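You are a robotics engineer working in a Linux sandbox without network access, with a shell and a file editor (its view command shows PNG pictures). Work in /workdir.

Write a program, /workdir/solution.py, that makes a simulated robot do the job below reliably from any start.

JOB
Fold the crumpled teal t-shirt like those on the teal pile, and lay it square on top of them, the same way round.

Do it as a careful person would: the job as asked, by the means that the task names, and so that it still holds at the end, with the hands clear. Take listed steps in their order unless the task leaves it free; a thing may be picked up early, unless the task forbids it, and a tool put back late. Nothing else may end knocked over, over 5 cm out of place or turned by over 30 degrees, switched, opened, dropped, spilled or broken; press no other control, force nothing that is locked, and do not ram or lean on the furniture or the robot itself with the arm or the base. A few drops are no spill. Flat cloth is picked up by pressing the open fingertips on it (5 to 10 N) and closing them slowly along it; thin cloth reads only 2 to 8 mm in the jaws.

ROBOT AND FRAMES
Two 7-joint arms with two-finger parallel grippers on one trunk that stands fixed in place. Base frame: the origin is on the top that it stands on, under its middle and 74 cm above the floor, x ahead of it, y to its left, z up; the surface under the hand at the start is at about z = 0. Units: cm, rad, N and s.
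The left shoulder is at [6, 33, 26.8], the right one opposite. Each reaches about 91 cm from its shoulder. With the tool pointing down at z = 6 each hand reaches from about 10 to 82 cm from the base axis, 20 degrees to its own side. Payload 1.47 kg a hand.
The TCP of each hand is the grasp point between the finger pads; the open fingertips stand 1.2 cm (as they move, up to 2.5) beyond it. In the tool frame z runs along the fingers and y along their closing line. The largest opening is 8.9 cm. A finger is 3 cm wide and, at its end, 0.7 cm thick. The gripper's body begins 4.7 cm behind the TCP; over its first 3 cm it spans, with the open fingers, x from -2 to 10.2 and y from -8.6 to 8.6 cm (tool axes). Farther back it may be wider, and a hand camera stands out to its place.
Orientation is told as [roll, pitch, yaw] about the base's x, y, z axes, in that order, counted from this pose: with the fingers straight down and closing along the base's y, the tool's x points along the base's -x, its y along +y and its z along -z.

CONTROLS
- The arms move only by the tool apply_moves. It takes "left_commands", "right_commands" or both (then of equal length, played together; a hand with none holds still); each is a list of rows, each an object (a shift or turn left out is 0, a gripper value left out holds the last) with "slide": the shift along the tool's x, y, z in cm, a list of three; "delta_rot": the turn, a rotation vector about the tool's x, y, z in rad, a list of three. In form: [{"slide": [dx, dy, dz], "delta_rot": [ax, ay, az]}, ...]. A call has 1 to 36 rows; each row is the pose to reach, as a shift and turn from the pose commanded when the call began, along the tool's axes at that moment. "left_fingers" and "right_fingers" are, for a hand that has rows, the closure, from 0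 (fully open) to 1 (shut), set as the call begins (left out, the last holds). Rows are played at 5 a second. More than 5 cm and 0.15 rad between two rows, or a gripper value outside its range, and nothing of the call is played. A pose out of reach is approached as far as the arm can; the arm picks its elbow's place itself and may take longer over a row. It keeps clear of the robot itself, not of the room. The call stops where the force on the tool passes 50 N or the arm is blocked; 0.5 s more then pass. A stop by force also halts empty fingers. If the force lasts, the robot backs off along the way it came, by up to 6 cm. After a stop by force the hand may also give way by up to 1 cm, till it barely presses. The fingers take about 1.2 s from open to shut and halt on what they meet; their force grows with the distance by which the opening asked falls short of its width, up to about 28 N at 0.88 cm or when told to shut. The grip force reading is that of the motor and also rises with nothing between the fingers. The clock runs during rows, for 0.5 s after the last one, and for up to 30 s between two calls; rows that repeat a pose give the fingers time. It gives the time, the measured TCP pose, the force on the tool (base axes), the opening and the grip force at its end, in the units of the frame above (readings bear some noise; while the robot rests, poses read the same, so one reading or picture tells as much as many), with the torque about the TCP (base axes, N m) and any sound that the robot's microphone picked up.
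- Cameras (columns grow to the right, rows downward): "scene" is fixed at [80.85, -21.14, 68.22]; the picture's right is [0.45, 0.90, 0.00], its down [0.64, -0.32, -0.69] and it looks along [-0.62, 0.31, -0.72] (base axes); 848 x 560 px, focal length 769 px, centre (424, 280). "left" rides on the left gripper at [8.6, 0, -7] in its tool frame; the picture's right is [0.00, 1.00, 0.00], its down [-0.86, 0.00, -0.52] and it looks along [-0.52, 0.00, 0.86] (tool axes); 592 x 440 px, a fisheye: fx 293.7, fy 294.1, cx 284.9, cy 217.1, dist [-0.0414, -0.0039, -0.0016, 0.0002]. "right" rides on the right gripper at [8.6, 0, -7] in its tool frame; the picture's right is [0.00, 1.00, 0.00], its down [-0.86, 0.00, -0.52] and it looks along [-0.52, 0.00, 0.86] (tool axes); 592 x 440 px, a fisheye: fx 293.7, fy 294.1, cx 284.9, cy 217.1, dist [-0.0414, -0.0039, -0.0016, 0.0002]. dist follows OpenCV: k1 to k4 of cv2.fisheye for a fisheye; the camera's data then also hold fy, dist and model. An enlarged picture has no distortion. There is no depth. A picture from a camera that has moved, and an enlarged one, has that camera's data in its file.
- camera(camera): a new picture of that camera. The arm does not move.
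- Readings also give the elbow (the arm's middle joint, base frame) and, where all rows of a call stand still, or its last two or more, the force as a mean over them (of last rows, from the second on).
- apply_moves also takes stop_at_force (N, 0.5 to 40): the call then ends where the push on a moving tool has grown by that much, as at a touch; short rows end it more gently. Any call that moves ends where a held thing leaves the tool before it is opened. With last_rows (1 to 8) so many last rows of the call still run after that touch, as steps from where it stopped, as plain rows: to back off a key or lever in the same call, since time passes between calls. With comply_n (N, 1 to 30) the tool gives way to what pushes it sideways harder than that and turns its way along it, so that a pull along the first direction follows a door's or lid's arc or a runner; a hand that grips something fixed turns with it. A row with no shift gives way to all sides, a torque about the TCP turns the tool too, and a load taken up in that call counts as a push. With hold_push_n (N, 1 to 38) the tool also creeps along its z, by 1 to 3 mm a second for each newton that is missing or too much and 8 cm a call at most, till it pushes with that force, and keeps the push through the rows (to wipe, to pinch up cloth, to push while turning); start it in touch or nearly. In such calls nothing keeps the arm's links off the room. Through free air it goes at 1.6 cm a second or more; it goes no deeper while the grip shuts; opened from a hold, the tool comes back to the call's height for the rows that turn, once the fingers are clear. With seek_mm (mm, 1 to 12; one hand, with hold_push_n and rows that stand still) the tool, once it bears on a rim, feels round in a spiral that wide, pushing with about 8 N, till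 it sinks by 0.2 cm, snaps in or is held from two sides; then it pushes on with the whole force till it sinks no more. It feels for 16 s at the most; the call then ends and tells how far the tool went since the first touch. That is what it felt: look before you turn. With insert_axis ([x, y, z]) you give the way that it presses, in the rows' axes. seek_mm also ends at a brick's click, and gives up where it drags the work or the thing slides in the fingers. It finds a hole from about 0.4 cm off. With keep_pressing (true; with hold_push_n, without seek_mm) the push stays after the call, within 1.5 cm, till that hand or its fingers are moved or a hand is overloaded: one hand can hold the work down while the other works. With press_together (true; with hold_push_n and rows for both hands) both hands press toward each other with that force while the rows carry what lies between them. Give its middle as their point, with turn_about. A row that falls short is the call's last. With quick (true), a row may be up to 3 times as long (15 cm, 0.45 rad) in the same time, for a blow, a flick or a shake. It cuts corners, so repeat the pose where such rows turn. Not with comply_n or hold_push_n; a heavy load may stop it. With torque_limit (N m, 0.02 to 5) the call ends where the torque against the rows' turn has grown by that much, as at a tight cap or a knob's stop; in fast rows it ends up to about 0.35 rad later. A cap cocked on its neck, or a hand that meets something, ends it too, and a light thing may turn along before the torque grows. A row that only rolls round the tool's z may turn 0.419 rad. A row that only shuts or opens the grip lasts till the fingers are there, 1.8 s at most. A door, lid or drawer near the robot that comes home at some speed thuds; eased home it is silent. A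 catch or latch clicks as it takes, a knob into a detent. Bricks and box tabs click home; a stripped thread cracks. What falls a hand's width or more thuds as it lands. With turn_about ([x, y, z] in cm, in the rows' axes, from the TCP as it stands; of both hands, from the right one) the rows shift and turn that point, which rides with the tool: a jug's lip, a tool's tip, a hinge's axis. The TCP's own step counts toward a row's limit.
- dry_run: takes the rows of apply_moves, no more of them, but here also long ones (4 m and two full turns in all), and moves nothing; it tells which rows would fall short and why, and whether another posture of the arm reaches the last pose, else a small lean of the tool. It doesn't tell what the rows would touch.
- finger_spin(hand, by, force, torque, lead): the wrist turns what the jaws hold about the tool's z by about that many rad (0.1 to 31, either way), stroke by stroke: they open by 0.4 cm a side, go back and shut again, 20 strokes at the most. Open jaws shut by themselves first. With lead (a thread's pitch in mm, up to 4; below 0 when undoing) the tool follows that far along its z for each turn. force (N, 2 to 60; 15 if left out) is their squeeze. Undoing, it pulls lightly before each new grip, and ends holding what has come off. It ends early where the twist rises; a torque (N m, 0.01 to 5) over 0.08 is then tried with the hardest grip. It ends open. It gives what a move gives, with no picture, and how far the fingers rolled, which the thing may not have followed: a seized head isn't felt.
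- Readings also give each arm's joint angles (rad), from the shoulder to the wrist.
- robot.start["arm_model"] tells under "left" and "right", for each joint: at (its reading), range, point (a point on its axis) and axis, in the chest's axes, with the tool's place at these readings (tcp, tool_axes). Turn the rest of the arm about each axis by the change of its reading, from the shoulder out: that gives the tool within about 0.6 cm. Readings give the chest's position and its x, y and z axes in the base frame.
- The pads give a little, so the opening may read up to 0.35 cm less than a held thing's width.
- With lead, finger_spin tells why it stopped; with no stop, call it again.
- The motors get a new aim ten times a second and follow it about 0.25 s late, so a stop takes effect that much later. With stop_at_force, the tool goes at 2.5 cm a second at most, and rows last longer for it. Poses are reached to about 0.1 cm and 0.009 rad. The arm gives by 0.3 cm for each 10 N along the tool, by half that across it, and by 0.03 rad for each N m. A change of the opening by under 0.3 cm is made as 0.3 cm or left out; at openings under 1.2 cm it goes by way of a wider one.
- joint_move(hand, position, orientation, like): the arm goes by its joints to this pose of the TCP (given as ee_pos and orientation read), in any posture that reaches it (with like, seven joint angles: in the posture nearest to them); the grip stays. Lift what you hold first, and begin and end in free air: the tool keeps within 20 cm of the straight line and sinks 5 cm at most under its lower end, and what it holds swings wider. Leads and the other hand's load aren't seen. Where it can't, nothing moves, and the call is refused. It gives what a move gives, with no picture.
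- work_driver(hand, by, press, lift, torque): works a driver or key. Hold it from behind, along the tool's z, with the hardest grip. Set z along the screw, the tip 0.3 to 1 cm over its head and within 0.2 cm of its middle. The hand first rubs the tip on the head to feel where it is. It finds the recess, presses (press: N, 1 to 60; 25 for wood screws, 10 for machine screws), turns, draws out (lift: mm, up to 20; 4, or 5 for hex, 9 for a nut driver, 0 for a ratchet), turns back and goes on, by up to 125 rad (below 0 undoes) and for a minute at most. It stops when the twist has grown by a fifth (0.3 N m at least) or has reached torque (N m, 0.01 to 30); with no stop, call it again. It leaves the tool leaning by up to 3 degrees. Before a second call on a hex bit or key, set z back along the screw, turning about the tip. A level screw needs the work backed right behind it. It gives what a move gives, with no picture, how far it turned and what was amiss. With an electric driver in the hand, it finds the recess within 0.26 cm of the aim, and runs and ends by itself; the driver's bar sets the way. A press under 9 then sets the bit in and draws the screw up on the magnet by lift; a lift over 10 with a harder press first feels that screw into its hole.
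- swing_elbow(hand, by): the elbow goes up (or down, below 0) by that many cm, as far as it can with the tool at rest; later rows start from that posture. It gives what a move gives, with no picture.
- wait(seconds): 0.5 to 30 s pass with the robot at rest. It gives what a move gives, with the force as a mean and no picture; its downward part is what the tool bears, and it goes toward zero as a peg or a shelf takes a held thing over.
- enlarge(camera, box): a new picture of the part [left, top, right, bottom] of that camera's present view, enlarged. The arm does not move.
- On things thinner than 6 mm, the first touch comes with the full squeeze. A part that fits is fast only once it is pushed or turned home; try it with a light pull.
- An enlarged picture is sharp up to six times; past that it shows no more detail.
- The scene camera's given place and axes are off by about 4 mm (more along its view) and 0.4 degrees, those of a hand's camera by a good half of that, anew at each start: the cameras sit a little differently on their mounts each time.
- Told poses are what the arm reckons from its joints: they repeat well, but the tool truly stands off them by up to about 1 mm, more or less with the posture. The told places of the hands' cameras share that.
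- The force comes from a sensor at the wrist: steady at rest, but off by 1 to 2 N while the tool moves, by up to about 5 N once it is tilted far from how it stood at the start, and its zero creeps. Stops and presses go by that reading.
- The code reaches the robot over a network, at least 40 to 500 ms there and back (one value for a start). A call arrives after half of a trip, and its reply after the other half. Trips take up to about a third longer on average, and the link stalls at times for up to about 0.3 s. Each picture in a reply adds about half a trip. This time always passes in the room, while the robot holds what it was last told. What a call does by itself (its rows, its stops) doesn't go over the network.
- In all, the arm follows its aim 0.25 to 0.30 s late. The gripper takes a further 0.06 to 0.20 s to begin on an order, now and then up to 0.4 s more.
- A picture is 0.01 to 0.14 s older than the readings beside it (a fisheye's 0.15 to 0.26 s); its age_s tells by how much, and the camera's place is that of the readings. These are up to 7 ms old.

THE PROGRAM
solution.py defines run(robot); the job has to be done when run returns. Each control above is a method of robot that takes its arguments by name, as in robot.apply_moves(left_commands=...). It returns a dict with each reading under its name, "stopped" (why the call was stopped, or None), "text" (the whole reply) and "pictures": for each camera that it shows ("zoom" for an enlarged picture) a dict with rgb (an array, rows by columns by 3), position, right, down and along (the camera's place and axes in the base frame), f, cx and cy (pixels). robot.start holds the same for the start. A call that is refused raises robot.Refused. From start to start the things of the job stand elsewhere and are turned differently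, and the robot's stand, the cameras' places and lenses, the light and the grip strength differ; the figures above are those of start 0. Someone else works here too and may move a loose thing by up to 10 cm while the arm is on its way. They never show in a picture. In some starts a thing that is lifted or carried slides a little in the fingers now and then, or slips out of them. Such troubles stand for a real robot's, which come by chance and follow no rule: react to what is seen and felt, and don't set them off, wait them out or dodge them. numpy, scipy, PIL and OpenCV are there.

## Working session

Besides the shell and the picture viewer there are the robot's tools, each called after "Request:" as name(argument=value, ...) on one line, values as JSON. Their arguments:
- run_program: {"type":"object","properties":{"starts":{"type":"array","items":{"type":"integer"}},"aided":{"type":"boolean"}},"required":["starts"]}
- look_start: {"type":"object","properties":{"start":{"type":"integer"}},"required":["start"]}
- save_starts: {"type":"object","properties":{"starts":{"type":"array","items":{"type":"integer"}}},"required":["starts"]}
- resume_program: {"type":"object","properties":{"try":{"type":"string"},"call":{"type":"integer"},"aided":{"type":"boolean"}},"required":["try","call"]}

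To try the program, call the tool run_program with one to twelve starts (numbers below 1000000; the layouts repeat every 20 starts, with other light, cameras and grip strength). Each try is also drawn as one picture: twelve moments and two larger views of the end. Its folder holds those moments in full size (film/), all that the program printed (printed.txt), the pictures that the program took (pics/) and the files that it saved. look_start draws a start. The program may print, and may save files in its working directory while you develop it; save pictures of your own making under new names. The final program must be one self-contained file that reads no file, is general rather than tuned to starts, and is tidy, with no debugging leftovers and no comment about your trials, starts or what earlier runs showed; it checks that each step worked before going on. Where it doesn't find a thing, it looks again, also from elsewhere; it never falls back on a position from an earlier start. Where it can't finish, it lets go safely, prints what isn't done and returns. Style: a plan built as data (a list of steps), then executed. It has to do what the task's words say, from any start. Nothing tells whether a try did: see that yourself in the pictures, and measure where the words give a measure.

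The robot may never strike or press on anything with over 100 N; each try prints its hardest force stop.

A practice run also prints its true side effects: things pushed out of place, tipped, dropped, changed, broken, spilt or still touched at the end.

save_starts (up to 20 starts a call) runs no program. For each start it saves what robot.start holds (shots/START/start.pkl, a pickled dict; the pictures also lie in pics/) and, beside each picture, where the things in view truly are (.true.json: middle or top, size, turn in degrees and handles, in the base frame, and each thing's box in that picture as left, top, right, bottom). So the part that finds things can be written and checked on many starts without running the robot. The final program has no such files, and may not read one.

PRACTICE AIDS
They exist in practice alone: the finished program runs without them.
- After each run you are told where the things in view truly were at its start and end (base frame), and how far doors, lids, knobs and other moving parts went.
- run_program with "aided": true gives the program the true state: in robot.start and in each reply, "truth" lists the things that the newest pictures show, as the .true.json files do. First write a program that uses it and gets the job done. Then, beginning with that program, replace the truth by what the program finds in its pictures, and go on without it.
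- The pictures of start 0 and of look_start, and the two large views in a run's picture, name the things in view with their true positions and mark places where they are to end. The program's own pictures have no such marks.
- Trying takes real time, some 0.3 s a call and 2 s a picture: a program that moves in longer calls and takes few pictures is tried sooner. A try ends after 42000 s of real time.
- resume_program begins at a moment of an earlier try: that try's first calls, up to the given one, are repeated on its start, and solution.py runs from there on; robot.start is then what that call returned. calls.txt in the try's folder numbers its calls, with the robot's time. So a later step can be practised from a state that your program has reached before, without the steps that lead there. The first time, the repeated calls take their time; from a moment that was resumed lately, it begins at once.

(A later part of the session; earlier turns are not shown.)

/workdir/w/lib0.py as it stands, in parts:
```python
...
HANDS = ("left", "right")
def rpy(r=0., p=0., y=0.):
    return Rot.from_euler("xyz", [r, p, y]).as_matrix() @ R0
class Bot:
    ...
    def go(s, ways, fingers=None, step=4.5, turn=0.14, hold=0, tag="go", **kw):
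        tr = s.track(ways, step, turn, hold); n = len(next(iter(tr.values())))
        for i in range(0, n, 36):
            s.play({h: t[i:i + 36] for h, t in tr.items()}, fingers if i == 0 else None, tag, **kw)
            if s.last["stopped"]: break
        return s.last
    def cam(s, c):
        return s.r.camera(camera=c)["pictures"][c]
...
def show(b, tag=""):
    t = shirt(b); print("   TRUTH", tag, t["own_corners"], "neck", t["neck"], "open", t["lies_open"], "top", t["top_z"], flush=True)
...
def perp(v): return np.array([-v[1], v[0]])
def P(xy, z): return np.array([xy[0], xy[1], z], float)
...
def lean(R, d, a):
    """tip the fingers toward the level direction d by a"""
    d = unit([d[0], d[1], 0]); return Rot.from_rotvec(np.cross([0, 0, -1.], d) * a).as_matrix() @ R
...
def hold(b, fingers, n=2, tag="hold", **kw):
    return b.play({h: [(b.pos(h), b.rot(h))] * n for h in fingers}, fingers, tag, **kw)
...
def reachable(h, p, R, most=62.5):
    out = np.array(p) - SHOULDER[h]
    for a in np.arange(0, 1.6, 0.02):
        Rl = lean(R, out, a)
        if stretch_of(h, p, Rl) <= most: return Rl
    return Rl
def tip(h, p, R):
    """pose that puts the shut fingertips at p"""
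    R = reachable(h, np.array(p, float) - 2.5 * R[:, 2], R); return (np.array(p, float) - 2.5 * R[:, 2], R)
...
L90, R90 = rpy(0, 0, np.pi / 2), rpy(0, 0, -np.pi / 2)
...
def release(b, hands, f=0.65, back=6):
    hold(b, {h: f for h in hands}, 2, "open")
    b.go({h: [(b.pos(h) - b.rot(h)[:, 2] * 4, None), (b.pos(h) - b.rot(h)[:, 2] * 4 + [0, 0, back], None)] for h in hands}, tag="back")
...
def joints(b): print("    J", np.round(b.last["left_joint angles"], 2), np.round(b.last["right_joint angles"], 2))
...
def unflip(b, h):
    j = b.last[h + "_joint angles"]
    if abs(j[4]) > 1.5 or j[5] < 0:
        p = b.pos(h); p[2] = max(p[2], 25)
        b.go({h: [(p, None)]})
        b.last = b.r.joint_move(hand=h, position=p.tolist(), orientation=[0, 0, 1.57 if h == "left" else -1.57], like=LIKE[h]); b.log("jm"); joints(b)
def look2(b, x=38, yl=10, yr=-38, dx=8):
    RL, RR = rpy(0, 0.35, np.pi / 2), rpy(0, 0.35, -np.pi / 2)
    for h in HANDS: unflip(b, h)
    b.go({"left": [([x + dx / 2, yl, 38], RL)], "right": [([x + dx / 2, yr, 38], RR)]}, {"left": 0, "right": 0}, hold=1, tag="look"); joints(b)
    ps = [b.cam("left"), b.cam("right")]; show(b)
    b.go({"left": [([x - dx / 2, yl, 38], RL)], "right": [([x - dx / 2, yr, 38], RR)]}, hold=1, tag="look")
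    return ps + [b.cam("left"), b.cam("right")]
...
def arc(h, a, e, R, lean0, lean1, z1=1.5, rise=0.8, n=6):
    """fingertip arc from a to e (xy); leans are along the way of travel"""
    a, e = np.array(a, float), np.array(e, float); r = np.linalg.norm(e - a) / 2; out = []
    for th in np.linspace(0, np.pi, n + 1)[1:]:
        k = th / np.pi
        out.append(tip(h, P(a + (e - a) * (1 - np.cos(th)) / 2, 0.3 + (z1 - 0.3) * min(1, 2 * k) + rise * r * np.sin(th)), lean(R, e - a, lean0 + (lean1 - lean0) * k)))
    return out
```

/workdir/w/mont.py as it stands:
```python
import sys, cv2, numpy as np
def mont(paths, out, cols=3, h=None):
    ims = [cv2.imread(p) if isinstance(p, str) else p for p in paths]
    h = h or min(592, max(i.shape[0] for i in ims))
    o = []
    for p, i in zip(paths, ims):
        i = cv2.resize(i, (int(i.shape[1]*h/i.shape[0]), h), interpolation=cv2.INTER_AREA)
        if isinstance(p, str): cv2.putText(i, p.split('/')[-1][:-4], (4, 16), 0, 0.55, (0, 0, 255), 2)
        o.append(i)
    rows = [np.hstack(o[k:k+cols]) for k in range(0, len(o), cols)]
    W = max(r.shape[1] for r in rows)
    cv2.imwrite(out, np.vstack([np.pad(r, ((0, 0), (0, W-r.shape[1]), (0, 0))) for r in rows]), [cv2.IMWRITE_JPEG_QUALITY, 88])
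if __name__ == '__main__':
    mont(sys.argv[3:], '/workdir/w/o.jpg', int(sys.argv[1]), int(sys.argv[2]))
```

View /workdir/w/o.jpg

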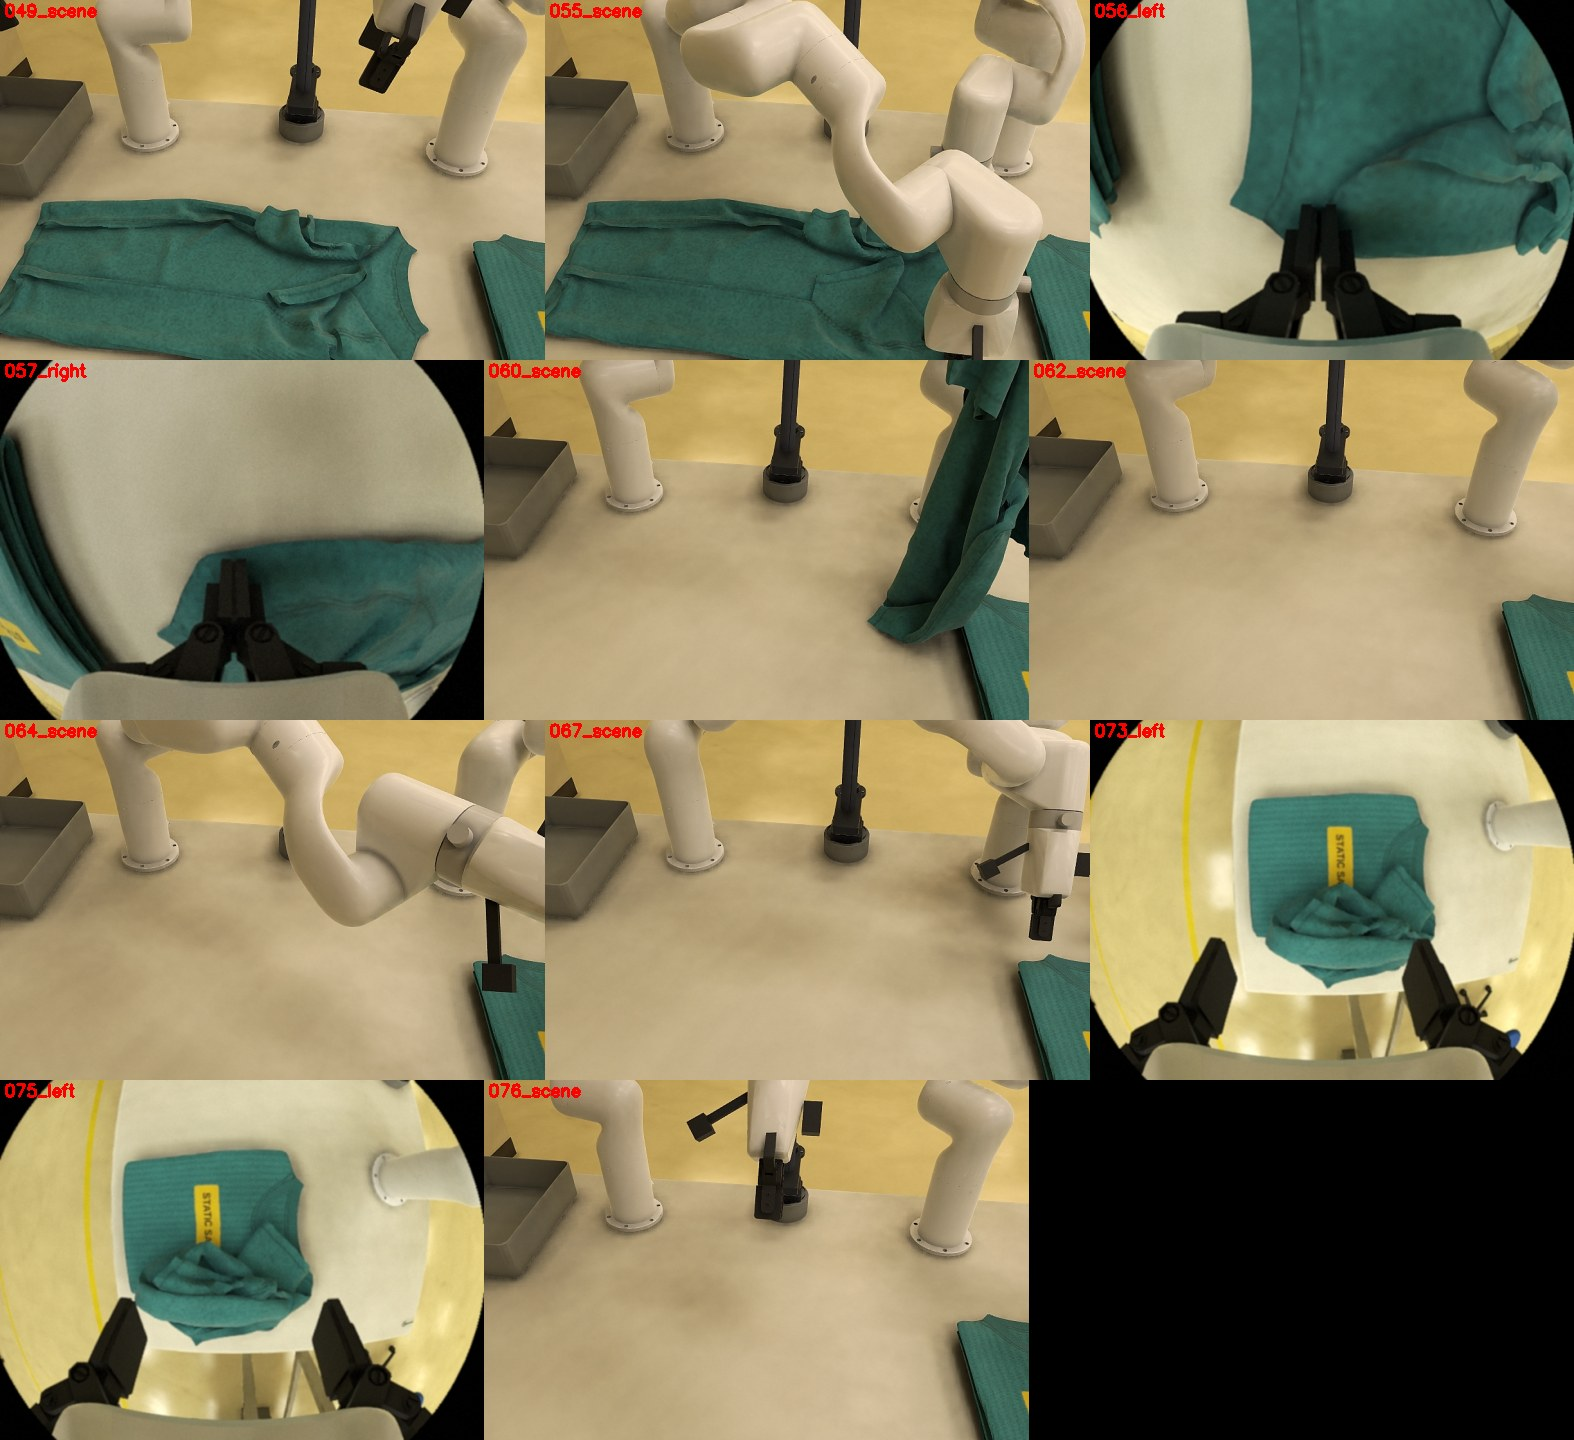

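```bash
cd /workdir; cat >> w/lib0.py <<'EOF'
def Yaw(a): return rpy(0, 0, a)
def pairpose(c, ang, half, h, ll=0., lr=0., yr=0.):
    """both tips about centre c; ang: direction from right to left"""
    u = np.array([np.cos(ang), np.sin(ang)]); pl, pr = P(np.array(c) + u * half, h), P(np.array(c) - u * half, h)
    f = -perp(u)
    return tip("left", pl, lean(Yaw(ang), f, ll)), tip("right", pr, lean(Yaw(ang + yr), f, lr))
def go2(b, pairs, **k):
    return b.go({"left": [p[0] for p in pairs], "right": [p[1] for p in pairs]}, **k)
def tipoff(w): return np.interp(w, [2.7, 4.0, 5.3, 7.1, 8.9], [2.5, 2.4, 2.25, 1.85, 1.2])
def edge_pose(h, xy, inward, yaw, w=4.0, tilt=0.2, z=0.0):
    """lowest fingertip at z, tips' middle over xy"""
    R = reachable(h, P(xy, 2.7), lean(Yaw(yaw), inward, tilt))
    drop = abs(R[2, 1]) * (w / 2 + 0.5) + abs(R[2, 0]) * 1.2
    return P(xy, z + drop) - R[:, 2] * tipoff(w), R
def grab3(b, poses, w=4.0):
    b.go({h: [(p + [0, 0, 6], R), (p, R)] for h, (p, R) in poses.items()}, {h: 1 - w / 8.9 for h in poses}, step=4)
    hold(b, {h: 1.0 for h in poses}, 5, "close")
def pile_look(b, x=47, y=45):
    b.go({"right": [([45, -5, 32], None)]}); unflip(b, "right"); unflip(b, "left")
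    for dx in (4, -4):
        b.go({"left": [([x + dx, y + 6, 38], rpy(0, 0.35, np.pi / 2))]}, {"left": 0}, hold=1); b.cam("left")
    show(b); b.cam("scene")
EOF
cat > w/e.py <<'EOF'
def run(robot):
    b = Bot(robot); joints(b)
    al, ar = np.array([30.7, 19.2]), np.array([54.5, 18.7])
    b.go({"left": [([30, 19, 20], Yaw(2.3)), (P(al, 10), Yaw(np.pi))], "right": [([50, -15, 25], Yaw(-0.8)), (P(ar, 10), Yaw(0))]}, {"left": 0.5, "right": 0.5}); joints(b)
    grab3(b, {"left": edge_pose("left", al, [0, -1], np.pi), "right": edge_pose("right", ar, [0, -1], 0)}); b.cam("scene"); b.cam("left"); b.cam("right")
    if min(b.last[h + "_gripper_width"] for h in HANDS) < 0.1: return
    half = 12.2; c = (al + ar) / 2
    pp = lambda *a, **k: pairpose(*a, **k, yr=-np.pi)
    go2(b, [pp(c + [0, -3], np.pi, half, 12), pp(c + [0, -12], np.pi, half, 35), pp(c + [0, -14], 2.7, half, 55), pp([40, 0], 2.1, half, 68)], fingers={"left": 1.0, "right": 1.0}, hold=3); joints(b); show(b); b.cam("scene")
    go2(b, [pp([36, 20], 1.8, half, 71), pp([35, 45], np.pi / 2, half, 71)], hold=8); joints(b); show(b); b.cam("scene")
    go2(b, [pp([36, 45], np.pi / 2, half, 67), pp([42, 45], np.pi / 2, half, 61), pp([63, 45], np.pi / 2, half, 38)], step=3); joints(b); show(b); b.cam("scene")
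    ways = [pp([65 - 33 * np.sin(t), 45], np.pi / 2, half, 5.5 + 31 * np.cos(t), 0.25 * t, 0.1 * t) for t in np.linspace(0.25, np.pi / 2, 6)]
    go2(b, ways, step=3); joints(b); show(b); b.cam("scene")
    release(b, HANDS)
    pile_look(b)
EOF
cat w/lib0.py w/e.py > solution.py
```

```text
(no output)
```

Request:
resume_program(try="013_start30", call=37, aided=true)

```text
start 30: the program ran to its end; ended at 107 s after 22 calls; force stops 0; side effects: none; picture: runs/015_start30/film.png
truly, at the start (base frame, cm): teal t-shirt middle [45.5, -2.1, 2.0], its own corners (two of the hem, then the upper outer ends) [[58.3, 0.7, 0.2], [53.9, 3.4, 0.2], [53.7, 0.1, 0.5], [48.7, 4.2, 6.8]], the middle of its top edge [43.7, -26.8, 0.8], 26% lying open; folded teal t-shirt middle [47.0, 45.0, 2.9], turned 91.0 degrees
truly, at the end (base frame, cm): teal t-shirt middle [45.0, 43.1, 5.2], its own corners (two of the hem, then the upper outer ends) [[40.4, 32.7, 4.1], [33.9, 49.8, 4.3], [45.8, 66.0, 0.1], [41.5, 35.1, 5.8]], the middle of its top edge [29.1, 47.0, 4.6], 30% lying open; folded teal t-shirt middle [47.0, 45.0, 2.9], turned 91.0 degrees
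```

```bash
cd /workdir; R=$(ls -d runs/* | tail -1); cut -c1-330 $R/log.txt; python w/mont.py 3 340 $(ls $R/pics/*.png | grep -v 000_ | tail -n +2)
```

```text
    J [ 1.38 -0.6  -0.67  2.1  -0.11  1.29 -0.81] [ 0.21 -0.49 -0.45  2.05  0.14  1.61 -1.76]
[3s t=66.7] go l 30.7,19.2,10.0 o0.00,0.01,-3.14 F-0.4,-0.2,-0.1 w4.48 g0.1 | r 54.6,18.6,10.0 o0.00,0.00,-0.00 F0.1,-0.1,0.0 w4.45 g0.0
    J [ 0.79 -0.45 -0.31  2.86 -0.21  0.72  0.67] [ 0.78  1.07  0.09  0.77 -0.09  1.31 -2.3 ]
[9s t=68.2] go l 30.7,19.7,2.9 o0.20,-0.01,3.14 F-0.8,0.5,1.1 w4.01 g0.1 | r 54.2,18.8,2.8 o-0.05,-0.13,-0.01 F0.8,0.4,6.3 w3.95 g0.4
[113s t=74.8] close l 30.7,19.6,2.9 o0.20,-0.00,3.14 F-0.6,-0.3,2.8 w0.4 g8.0 | r 54.2,18.9,2.9 o-0.06,-0.14,-0.01 F0.3,0.6,4.0 w0.25 g28.0
[211s t=81.7] go l 32.8,11.5,70.0 o-0.22,0.53,2.04 F-0.5,-0.3,-0.9 w0.25 g3.6 | r 44.6,-11.4,69.5 o0.72,-0.01,-1.05 F-0.2,0.4,-0.6 w0.25 g28.4
    J [ 1.1  -0.3  -0.22  1.04 -0.17  1.82 -0.26] [ 0.48 -0.2   0.02  1.14  0.    1.48 -1.59]
   TRUTH  [[42.9, -14.8, 2.6], [37.3, 5.8, 1.4], [34.9, 15.0, 40.9], [43.6, -17.3, 46.2]] neck [38.6, 1.9, 69.6] open 0.09 top 71.1
[266s t=86.5] go l 33.9,56.0,72.9 o-0.60,-0.44,1.70 F-0.3,-1.8,-0.5 w0.25 g3.5 | r 34.0,30.6,71.2 o1.35,1.15,-0.62 F0.1,1.2,-1.2 w0.25 g27.5
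    J [ 0.97 -0.53 -0.5   1.01 -1.01  1.96 -1.81] [ 0.82  0.22  0.4   1.25 -0.26  0.22 -0.23]
   TRUTH  [[39.2, 35.5, 5.6], [33.8, 49.7, 4.4], [41.4, 58.2, 43.2], [33.8, 26.0, 49.5]] neck [34.7, 46.3, 72.3] open 0.09 top 75.0
[324s t=90.9] go l 62.6,57.1,40.5 o-0.17,-0.07,1.58 F-0.2,-1.0,-0.6 w0.25 g4.1 | r 61.4,31.1,38.6 o1.20,0.82,-0.99 F0.1,0.4,-0.6 w0.25 g27.6
    J [ 2.06 -0.79 -1.66  0.98 -0.92  1.75 -1.59] [ 0.82  0.79 -0.01  1.18 -0.35 -0.15 -0.37]
   TRUTH  [[40.3, 32.8, 4.1], [33.9, 49.9, 4.3], [68.0, 56.9, 10.1], [58.5, 26.7, 16.7]] neck [62.6, 46.6, 39.7] open 0.3 top 42.0
[386s t=95.5] go l 31.0,57.3,7.8 o-0.39,-0.00,1.57 F-0.5,-0.5,0.2 w0.25 g3.7 | r 31.6,33.0,8.2 o0.16,0.01,-1.57 F-0.1,0.5,2.1 w0.25 g28.1
    J [ 0.37 -1.49 -1.53  2.74 -1.5   1.12 -1.61] [ 1.15  0.99  0.19  1.   -0.35  1.13 -0.18]
   TRUTH  [[40.3, 32.8, 4.1], [34.0, 49.8, 4.2], [45.8, 66.0, 0.1], [41.4, 35.1, 5.8]] neck [31.8, 47.1, 7.0] open 0.29 top 9.1
[419s t=97.5] open l 31.0,57.3,7.9 o-0.39,-0.00,1.57 F-0.6,0.0,-0.1 w3.12 g0.1 | r 31.6,33.0,8.0 o0.15,0.01,-1.57 F0.0,0.1,0.1 w3.12 g0.0
[436s t=98.8] back l 29.5,57.4,17.5 o-0.39,-0.01,1.57 F-0.5,0.0,-0.2 w3.12 g0.0 | r 30.9,33.0,17.9 o0.16,0.00,-1.57 F0.2,-0.1,0.0 w3.12 g0.0
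[444s t=102.3] go l 29.5,57.4,17.5 o-0.39,-0.00,1.57 F-0.5,-0.1,-0.2 w3.15 g0.1 | r 45.0,-4.9,32.1 o0.16,0.00,-1.57 F0.2,0.0,-0.1 w3.15 g0.0
[446s t=104.6] go l 51.0,51.0,38.1 o-0.01,0.35,1.57 F-0.4,0.6,0.0 w8.87 g0.0 | r 45.0,-4.9,32.1 o0.16,0.00,-1.57 F0.1,-0.1,-0.1 w3.12 g0.0
[448s t=106.2] go l 43.0,51.0,38.0 o0.00,0.35,1.57 F-0.4,0.3,0.1 w8.87 g0.0 | r 45.0,-4.8,32.1 o0.16,0.00,-1.57 F0.1,-0.1,0.0 w3.12 g0.0
   TRUTH  [[40.4, 32.7, 4.1], [33.9, 49.8, 4.3], [45.8, 66.0, 0.1], [41.5, 35.1, 5.8]] neck [29.1, 47.0, 4.6] open 0.3 top 9.1
```

View /workdir/w/o.jpg

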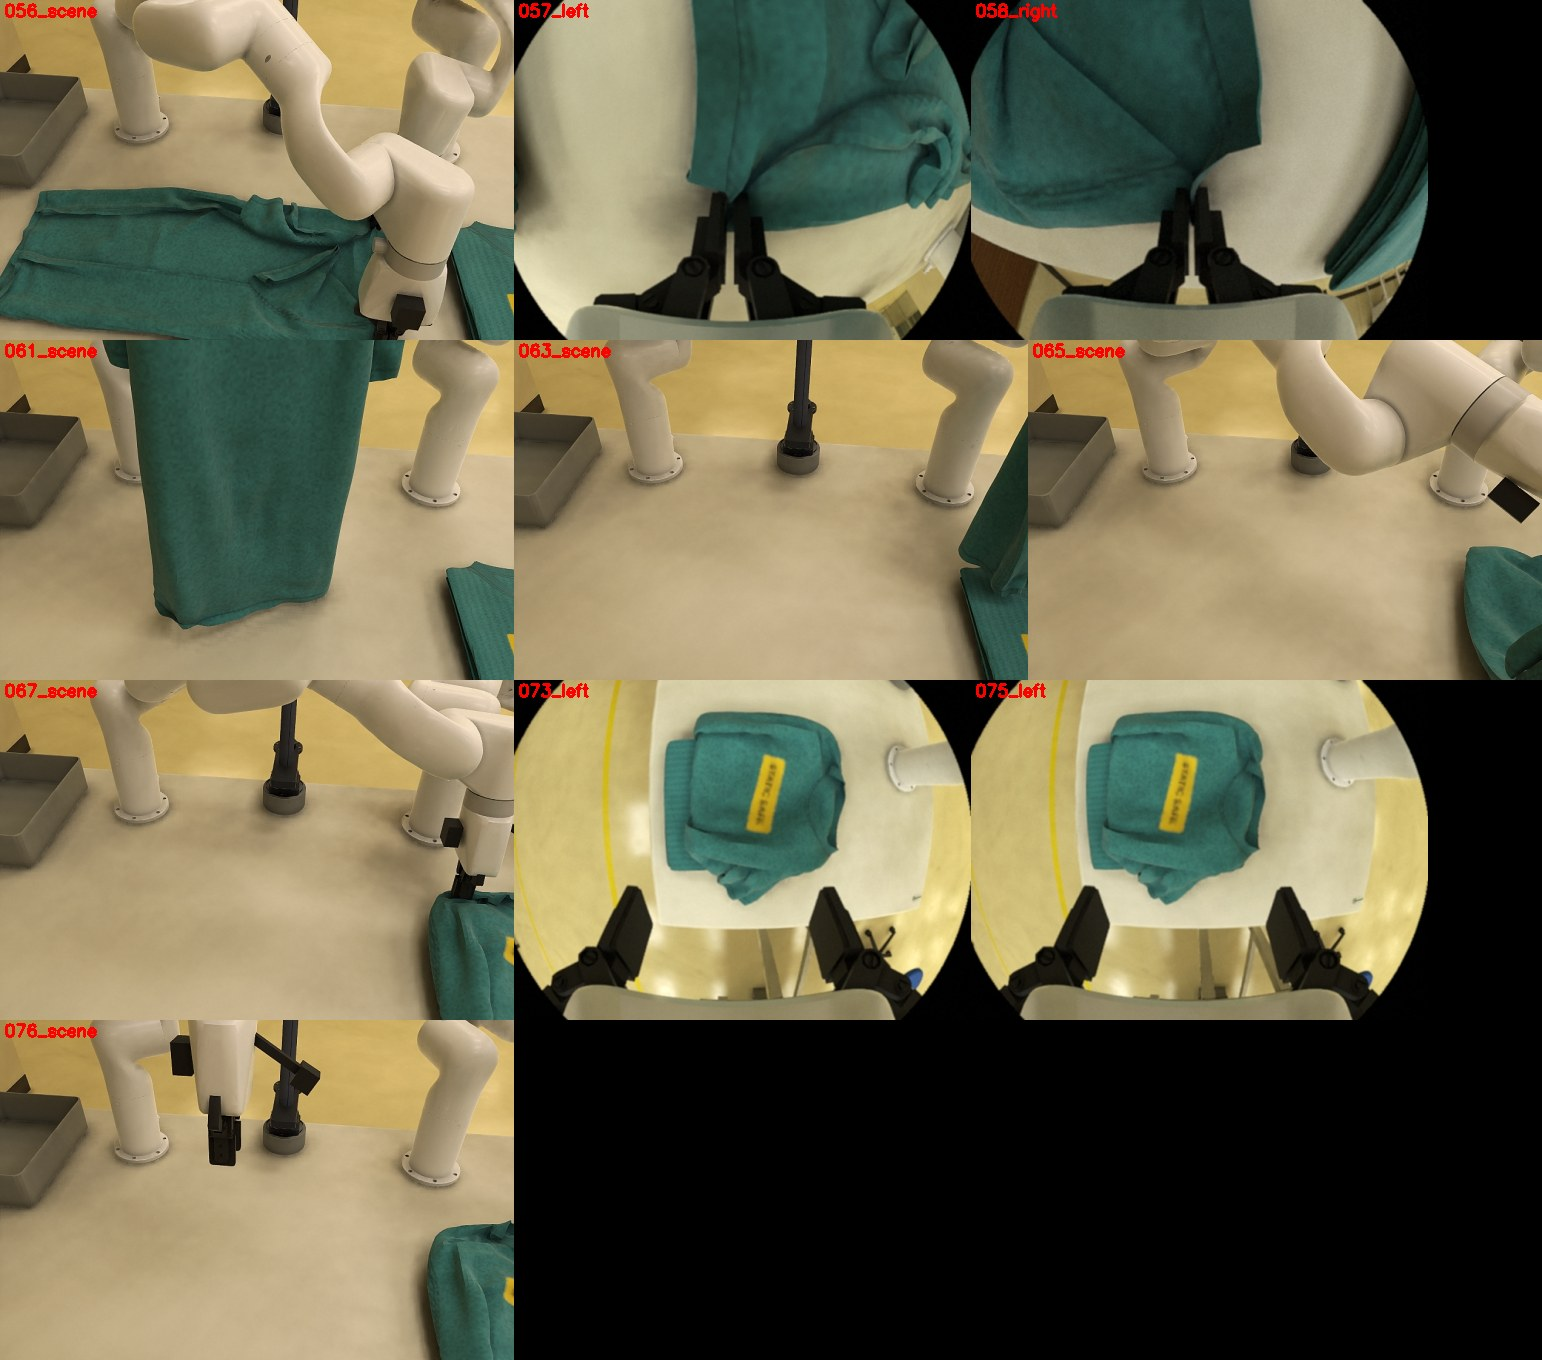

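```bash
cd /workdir; cat > w/e.py <<'EOF'
def run(robot):
    b = Bot(robot); joints(b)
    al, ar = np.array([30.8, -42.3]), np.array([55.3, -41.8])
    b.go({"left": [([34, -5, 25], L90), (P(al + [0, 8], 14), reachable("left", P(al, 3), L90))], "right": [([55, -42, 25], R90), (P(ar, 12), R90)]}, {"left": 0.5, "right": 0.5}); joints(b)
    if "out of reach" in b.last["text"]: return
    grab3(b, {"left": edge_pose("left", al, [1, 0], np.pi / 2, tilt=0.1), "right": edge_pose("right", ar, [-1, 0], -np.pi / 2, tilt=0.1)}); joints(b); b.cam("scene"); b.cam("left"); b.cam("right")
    if min(b.last[h + "_gripper_width"] for h in HANDS) < 0.1: return
    ye = 12.0
    b.go({"left": arc("left", al, [31, ye], L90, 0, -0.3, z1=3.5, rise=0.75, n=8), "right": arc("right", ar, [55, ye], R90, 0, 0, z1=3.5, rise=0.75, n=8)}, {"left": 1.0, "right": 1.0}, step=4); joints(b); b.cam("scene")
    release(b, HANDS); look2(b, 42, 16, -22); b.cam("scene")
EOF
cat w/lib0.py w/e.py > solution.py
```

```text
(no output)
```

Request:
resume_program(try="013_start30", call=37, aided=true)

```text
start 30: the program ran to its end; ended at 87 s after 17 calls; force stops 0; side effects: none; picture: runs/016_start30/film.png
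truly, at the start (base frame, cm): teal t-shirt middle [45.5, -2.1, 2.0], its own corners (two of the hem, then the upper outer ends) [[58.3, 0.7, 0.2], [53.9, 3.4, 0.2], [53.7, 0.1, 0.5], [48.7, 4.2, 6.8]], the middle of its top edge [43.7, -26.8, 0.8], 26% lying open; folded teal t-shirt middle [47.0, 45.0, 2.9], turned 91.0 degrees
truly, at the end (base frame, cm): teal t-shirt middle [42.3, 4.6, 1.5], its own corners (two of the hem, then the upper outer ends) [[48.0, 16.3, 6.0], [35.7, 11.6, 5.5], [32.5, 4.9, 0.9], [40.0, 12.4, 1.1]], the middle of its top edge [40.9, 20.6, 0.2], 26% lying open
```

```bash
cd /workdir; R=$(ls -d runs/* | tail -1); cut -c1-330 $R/log.txt; python w/mont.py 3 340 $(ls $R/pics/*.png | grep -v 000_ | tail -n +2)
```

```text
    J [ 1.38 -0.6  -0.67  2.1  -0.11  1.29 -0.81] [ 0.21 -0.49 -0.45  2.05  0.14  1.61 -1.76]
[2s t=65.1] go l 31.0,-34.4,14.1 o-0.14,0.39,1.55 F0.0,0.1,0.6 w4.48 g0.1 | r 55.3,-42.0,12.0 o0.00,-0.00,-1.58 F-0.2,0.2,0.4 w4.45 g0.0
    J [ 1.5   0.71 -0.37  1.49  0.42  0.6  -0.6 ] [ 0.21  0.26 -0.4   2.07  0.13  0.84 -1.84]
[7s t=66.9] go l 30.2,-41.5,3.3 o-0.23,0.39,1.54 F-0.4,-0.1,2.4 w3.95 g0.1 | r 55.6,-41.8,2.7 o-0.10,0.00,-1.57 F-0.2,0.0,2.8 w3.95 g0.3
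[50s t=69.4] close l 30.2,-41.4,3.2 o-0.23,0.38,1.55 F1.0,0.2,2.4 w0.32 g27.8 | r 55.7,-41.8,3.0 o-0.10,0.00,-1.57 F-1.1,-0.1,7.3 w0.47 g28.0
    J [ 1.5   1.14 -0.38  1.07  0.35  0.56 -0.4 ] [ 0.18  0.51 -0.37  2.    0.24  0.78 -1.91]
[169s t=76.1] go l 31.2,12.8,5.7 o-0.00,0.30,1.56 F-0.3,0.0,0.4 w0.32 g27.6 | r 54.6,12.1,5.4 o0.00,0.00,-1.57 F-0.2,-0.2,0.9 w0.47 g28.2
    J [ 1.47 -0.33 -1.01  2.91 -0.04  0.28 -1.07] [ 0.72  0.86  0.04  1.27 -0.04  1.   -0.81]
[202s t=78.1] open l 31.2,12.8,5.7 o-0.00,0.30,1.56 F-0.7,-0.1,0.2 w3.12 g0.1 | r 54.7,12.1,5.4 o-0.00,0.00,-1.57 F0.1,-0.1,0.3 w3.04 g0.0
[231s t=80.3] back l 31.2,14.0,15.5 o0.00,0.30,1.57 F-0.4,0.0,-0.1 w3.12 g0.0 | r 54.7,12.1,15.3 o-0.00,-0.00,-1.57 F-0.1,0.0,-0.1 w3.08 g0.0
[233s t=83.2] look l 46.0,15.9,38.0 o0.00,0.35,1.58 F-0.6,0.1,0.0 w8.83 g0.0 | r 45.9,-22.0,38.1 o0.00,0.35,-1.57 F0.0,0.2,-0.3 w8.87 g0.0
    J [ 1.34 -0.42 -0.89  1.91 -0.01  1.34 -1.09] [ 0.32 -0.27 -0.21  1.92  0.29  1.44 -1.48]
   TRUTH  [[48.0, 16.3, 6.0], [35.7, 11.6, 5.5], [32.5, 4.9, 0.9], [40.0, 12.4, 1.1]] neck [40.9, 20.6, 0.2] open 0.26 top 6.4
[237s t=85.9] look l 38.0,16.1,38.0 o-0.01,0.35,1.56 F-0.2,0.1,0.0 w8.83 g0.0 | r 38.0,-21.9,38.0 o-0.00,0.35,-1.57 F0.2,0.0,-0.2 w8.87 g0.0
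```

View /workdir/w/o.jpg

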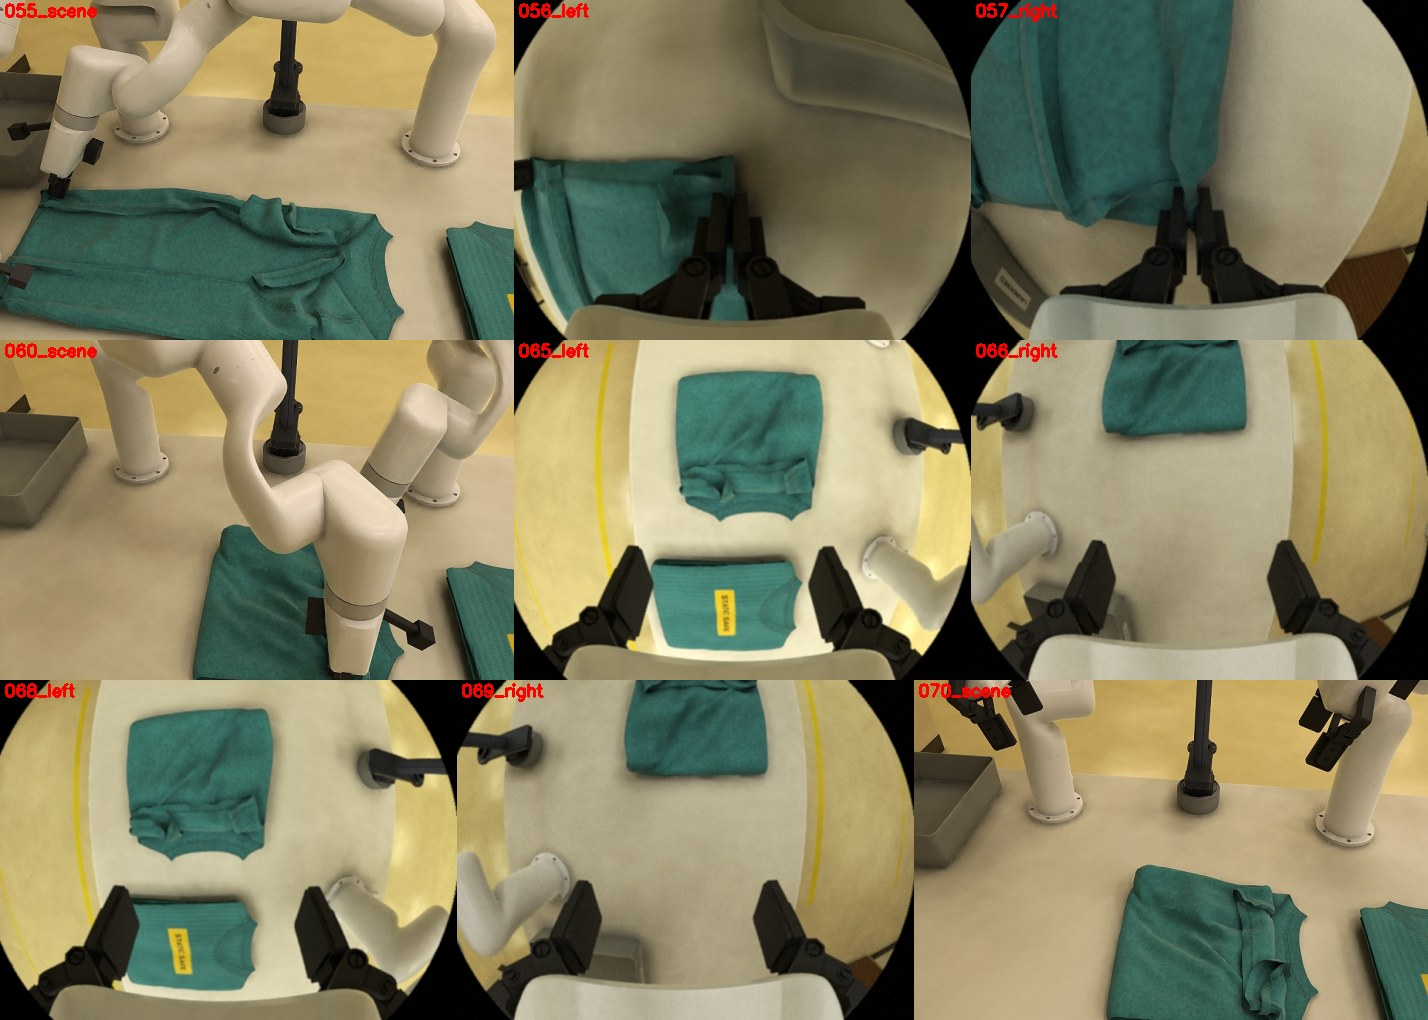

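```bash
cd /workdir; tail -8 runs/016_start30/calls.txt; python w/tv.py -1 runs/016_start30
```

```text
47 80.3 s apply_moves
48 83.2 s apply_moves
49 83.4 s camera
50 83.7 s camera
51 85.9 s apply_moves
52 86.1 s camera
53 86.3 s camera
54 86.6 s camera
```

View /workdir/w/o.jpg

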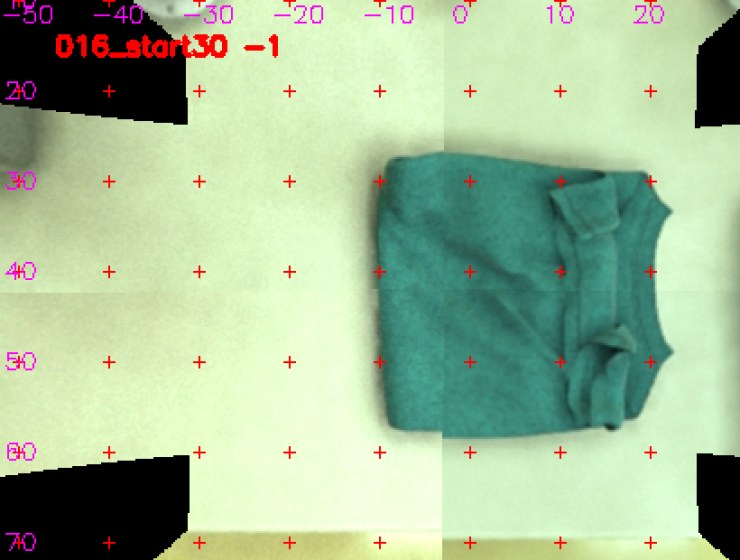

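```bash
cd /workdir; cat > w/e.py <<'EOF'
def run(robot):
    b = Bot(robot); joints(b)
    al, ar = np.array([29.7, -8.6]), np.array([55.3, -8.3])
    b.go({"left": [([34, 10, 25], Yaw(2.3)), (P(al, 12), Yaw(np.pi))], "right": [([55, -20, 25], Yaw(-2.3)), (P(ar, 12), Yaw(np.pi))]}, {"left": 0.4, "right": 0.4}); joints(b)
    grab3(b, {"left": edge_pose("left", al, [0, 1], np.pi, 5.5, 0.25, 0.1), "right": edge_pose("right", ar, [0, 1], np.pi, 5.5, 0.25, 0.1)}, 5.5); joints(b); b.cam("scene"); b.cam("left"); b.cam("right")
    if min(b.last[h + "_gripper_width"] for h in HANDS) < 0.1: return
    half = 12.8; c = (al + ar) / 2; pp = pairpose
    go2(b, [pp(c + [0, 2], np.pi, half, 10), pp(c + [0, 14], np.pi, half, 28), pp(c + [0, 20], 2.8, half, 40), pp([38, 15], 1.9, half, 42)], fingers={"left": 1.0, "right": 1.0}, hold=3); joints(b); show(b); b.cam("scene")
    go2(b, [pp([31, 32], 1.7, half, 42), pp([27, 45], np.pi / 2, half, 41)], hold=5); joints(b); show(b); b.cam("scene")
    go2(b, [pp([x, 45], np.pi / 2, half, h) for x, h in ((29, 37), (35, 32), (45, 23), (55, 14), (60, 9), (63, 6))], step=3); joints(b); show(b); b.cam("scene")
    release(b, HANDS)
    pile_look(b)
EOF
cat w/lib0.py w/e.py > solution.py
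```

```text
(no output)
```

Request:
resume_program(try="016_start30", call=54, aided=true)

```text
start 30: the program ran to its end; ended at 129 s after 22 calls; force stops 1, the hardest at 50 N; side effects: none; picture: runs/017_start30/film.png
truly, at the start (base frame, cm): teal t-shirt middle [45.5, -2.1, 2.0], its own corners (two of the hem, then the upper outer ends) [[58.3, 0.7, 0.2], [53.9, 3.4, 0.2], [53.7, 0.1, 0.5], [48.7, 4.2, 6.8]], the middle of its top edge [43.7, -26.8, 0.8], 26% lying open; folded teal t-shirt middle [47.0, 45.0, 2.9], turned 91.0 degrees
truly, at the end (base frame, cm): teal t-shirt middle [51.0, 45.6, 5.5], its own corners (two of the hem, then the upper outer ends) [[36.1, 36.1, 4.5], [38.9, 57.4, 4.8], [46.7, 56.5, 4.8], [42.9, 45.5, 4.5]], the middle of its top edge [33.6, 46.6, 4.1], 29% lying open; folded teal t-shirt middle [47.0, 45.0, 2.9], turned 91.0 degrees; folded teal t-shirt middle [46.4, 45.7, 0.9], turned 89.0 degrees
```

```bash
cd /workdir; R=$(ls -d runs/* | tail -1); cut -c1-330 $R/log.txt; python w/mont.py 3 340 $(ls $R/pics/*.png | grep -v 000_ | tail -n +2 | head -9)
```

```text
    J [ 1.22 -0.68 -0.64  2.14 -0.12  1.35 -0.92] [ 0.35 -0.53 -0.18  2.14  0.26  1.46 -1.41]
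[3s t=90.8] go l 29.7,-8.7,12.2 o0.00,-0.00,-3.14 F-0.3,0.0,-0.1 w5.32 g0.1 | r 55.2,-8.4,11.9 o0.00,-0.00,3.14 F0.4,-0.2,0.2 w5.28 g0.0
    J [ 1.12  0.17 -0.06  2.15  0.02  0.82  1.04] [ 0.47  0.39 -0.01  1.86  0.    0.9   0.46]
[29s t=93.1] go l 29.6,-9.2,3.0 o-0.25,0.00,3.14 F0.1,0.3,1.1 w5.36 g0.9 | r 55.4,-8.8,3.1 o-0.25,0.00,-3.14 F0.1,0.1,0.1 w5.6 g0.0
[109s t=96.3] close l 29.7,-9.3,3.3 o-0.25,0.00,3.14 F0.3,1.5,7.2 w0.91 g27.8 | r 55.5,-8.7,3.4 o-0.25,0.01,-3.14 F-0.6,1.2,5.1 w0.87 g24.6
    J [ 1.22  0.5  -0.12  1.95 -0.07  0.92  1.15] [0.29 0.5  0.12 2.01 0.34 0.56 0.11]
[234s t=102.2] go l 33.9,27.4,43.9 o0.00,0.00,1.90 F-0.2,-0.4,-0.8 w0.8 g27.8 | r 42.2,2.8,44.1 o0.01,0.01,1.90 F0.1,0.5,-0.6 w0.72 g21.1
    J [ 1.28 -0.77 -0.56  1.91 -0.4   1.9  -0.51] [ 0.84  0.22 -0.08  1.14  0.02  1.79  2.01]
   TRUTH  [[42.3, 6.4, 10.1], [35.3, 28.3, 11.5], [36.1, 26.5, 25.5], [38.0, 18.1, 19.1]] neck [35.4, 17.8, 10.3] open 0.07 top 44.3
[305s t=106.0] go l 27.2,57.8,43.4 o0.00,0.00,1.57 F-0.1,-0.6,-0.6 w0.76 g27.8 | r 26.7,31.2,43.3 o-0.15,-0.42,1.60 F0.1,0.4,-0.9 w0.72 g19.6
    J [ 1.2  -1.26 -0.6   1.73 -0.9   2.39 -1.32] [ 1.23  0.42  0.05  1.06 -0.03  1.22  2.84]
   TRUTH  [[25.9, 36.6, 10.6], [28.3, 57.3, 10.9], [28.7, 55.8, 24.4], [28.8, 45.5, 18.2]] neck [24.3, 47.4, 10.1] open 0.07 top 43.9
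[425s t=111.9] go l 62.3,57.6,9.2 o0.00,0.00,1.57 F-0.6,-1.0,0.5 w0.76 g28.5 | r 60.8,30.7,7.1 o-1.27,-0.84,2.20 F-0.5,0.9,-0.2 w0.65 g18.5 right hand out of reach, approached as far as the arm can: row 25 (row 25: the arm is stretched; short by 0.4 cm and 0.052 rad) stops so far: 1, the hardest at 50 N stopped in row 25 (right 
    J [ 1.9  -1.55 -1.4   1.46 -1.57  1.74 -1.35] [ 0.87  1.46 -0.    0.96  0.02 -0.65  2.42]
   TRUTH  [[36.1, 36.1, 4.5], [39.0, 57.4, 5.1], [46.8, 56.5, 4.8], [42.9, 45.4, 4.6]] neck [33.6, 46.7, 4.1] open 0.26 top 10.1
[468s t=113.9] open l 62.3,57.6,9.3 o0.00,0.00,1.57 F-0.1,-0.1,0.0 w3.08 g0.1 | r 60.8,30.7,7.2 o-1.28,-0.84,2.21 F0.3,-0.5,0.4 w3.15 g0.0 stops so far: 1, the hardest at 50 N
[496s t=115.4] back l 62.3,57.6,19.3 o0.00,0.00,1.57 F-0.3,-0.1,-0.1 w3.08 g0.0 | r 58.2,27.7,13.9 o-1.28,-0.84,2.20 F0.1,-0.2,-0.1 w3.15 g0.1 stops so far: 1, the hardest at 50 N
[500s t=118.7] go l 62.3,57.7,19.2 o0.00,0.00,1.57 F-0.2,-0.2,-0.1 w3.08 g0.1 | r 45.0,-5.0,31.8 o-1.28,-0.84,2.21 F-0.1,-0.3,-0.2 w3.15 g0.0 stops so far: 1, the hardest at 50 N
[501s t=119.6] go l 62.3,57.7,19.2 o0.00,0.00,1.57 F-0.2,-0.1,-0.1 w3.08 g0.1 | r 45.0,-5.0,31.8 o-1.28,-0.84,2.21 F-0.1,-0.3,-0.2 w3.15 g0.0 stops so far: 1, the hardest at 50 N
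[504s t=124.6] jm l 62.3,57.7,19.2 o0.00,0.00,1.57 F-0.3,-0.2,-0.1 w3.08 g0.0 | r 45.1,-5.0,31.8 o0.00,-0.00,-1.57 F0.1,0.0,0.1 w3.15 g0.0 stops so far: 1, the hardest at 50 N
    J [ 1.96 -1.41 -1.3   1.33 -1.47  1.87 -1.39] [ 0.7   0.   -0.08  1.78 -0.    1.36 -0.95]
[506s t=126.7] go l 51.0,51.0,38.1 o-0.00,0.35,1.57 F-0.4,0.2,0.0 w8.87 g0.2 | r 45.1,-5.0,31.8 o0.01,-0.00,-1.57 F0.0,-0.1,0.2 w3.15 g0.0 stops so far: 1, the hardest at 50 N
[508s t=128.3] go l 43.0,50.9,37.9 o0.01,0.35,1.57 F-0.5,0.0,0.1 w8.87 g0.0 | r 45.1,-5.0,31.8 o0.01,-0.00,-1.57 F0.2,0.0,0.0 w3.15 g0.1 stops so far: 1, the hardest at 50 N
   TRUTH  [[36.1, 36.1, 4.5], [38.9, 57.4, 4.8], [46.7, 56.5, 4.8], [42.9, 45.5, 4.5]] neck [33.6, 46.6, 4.1] open 0.29 top 8.5
```

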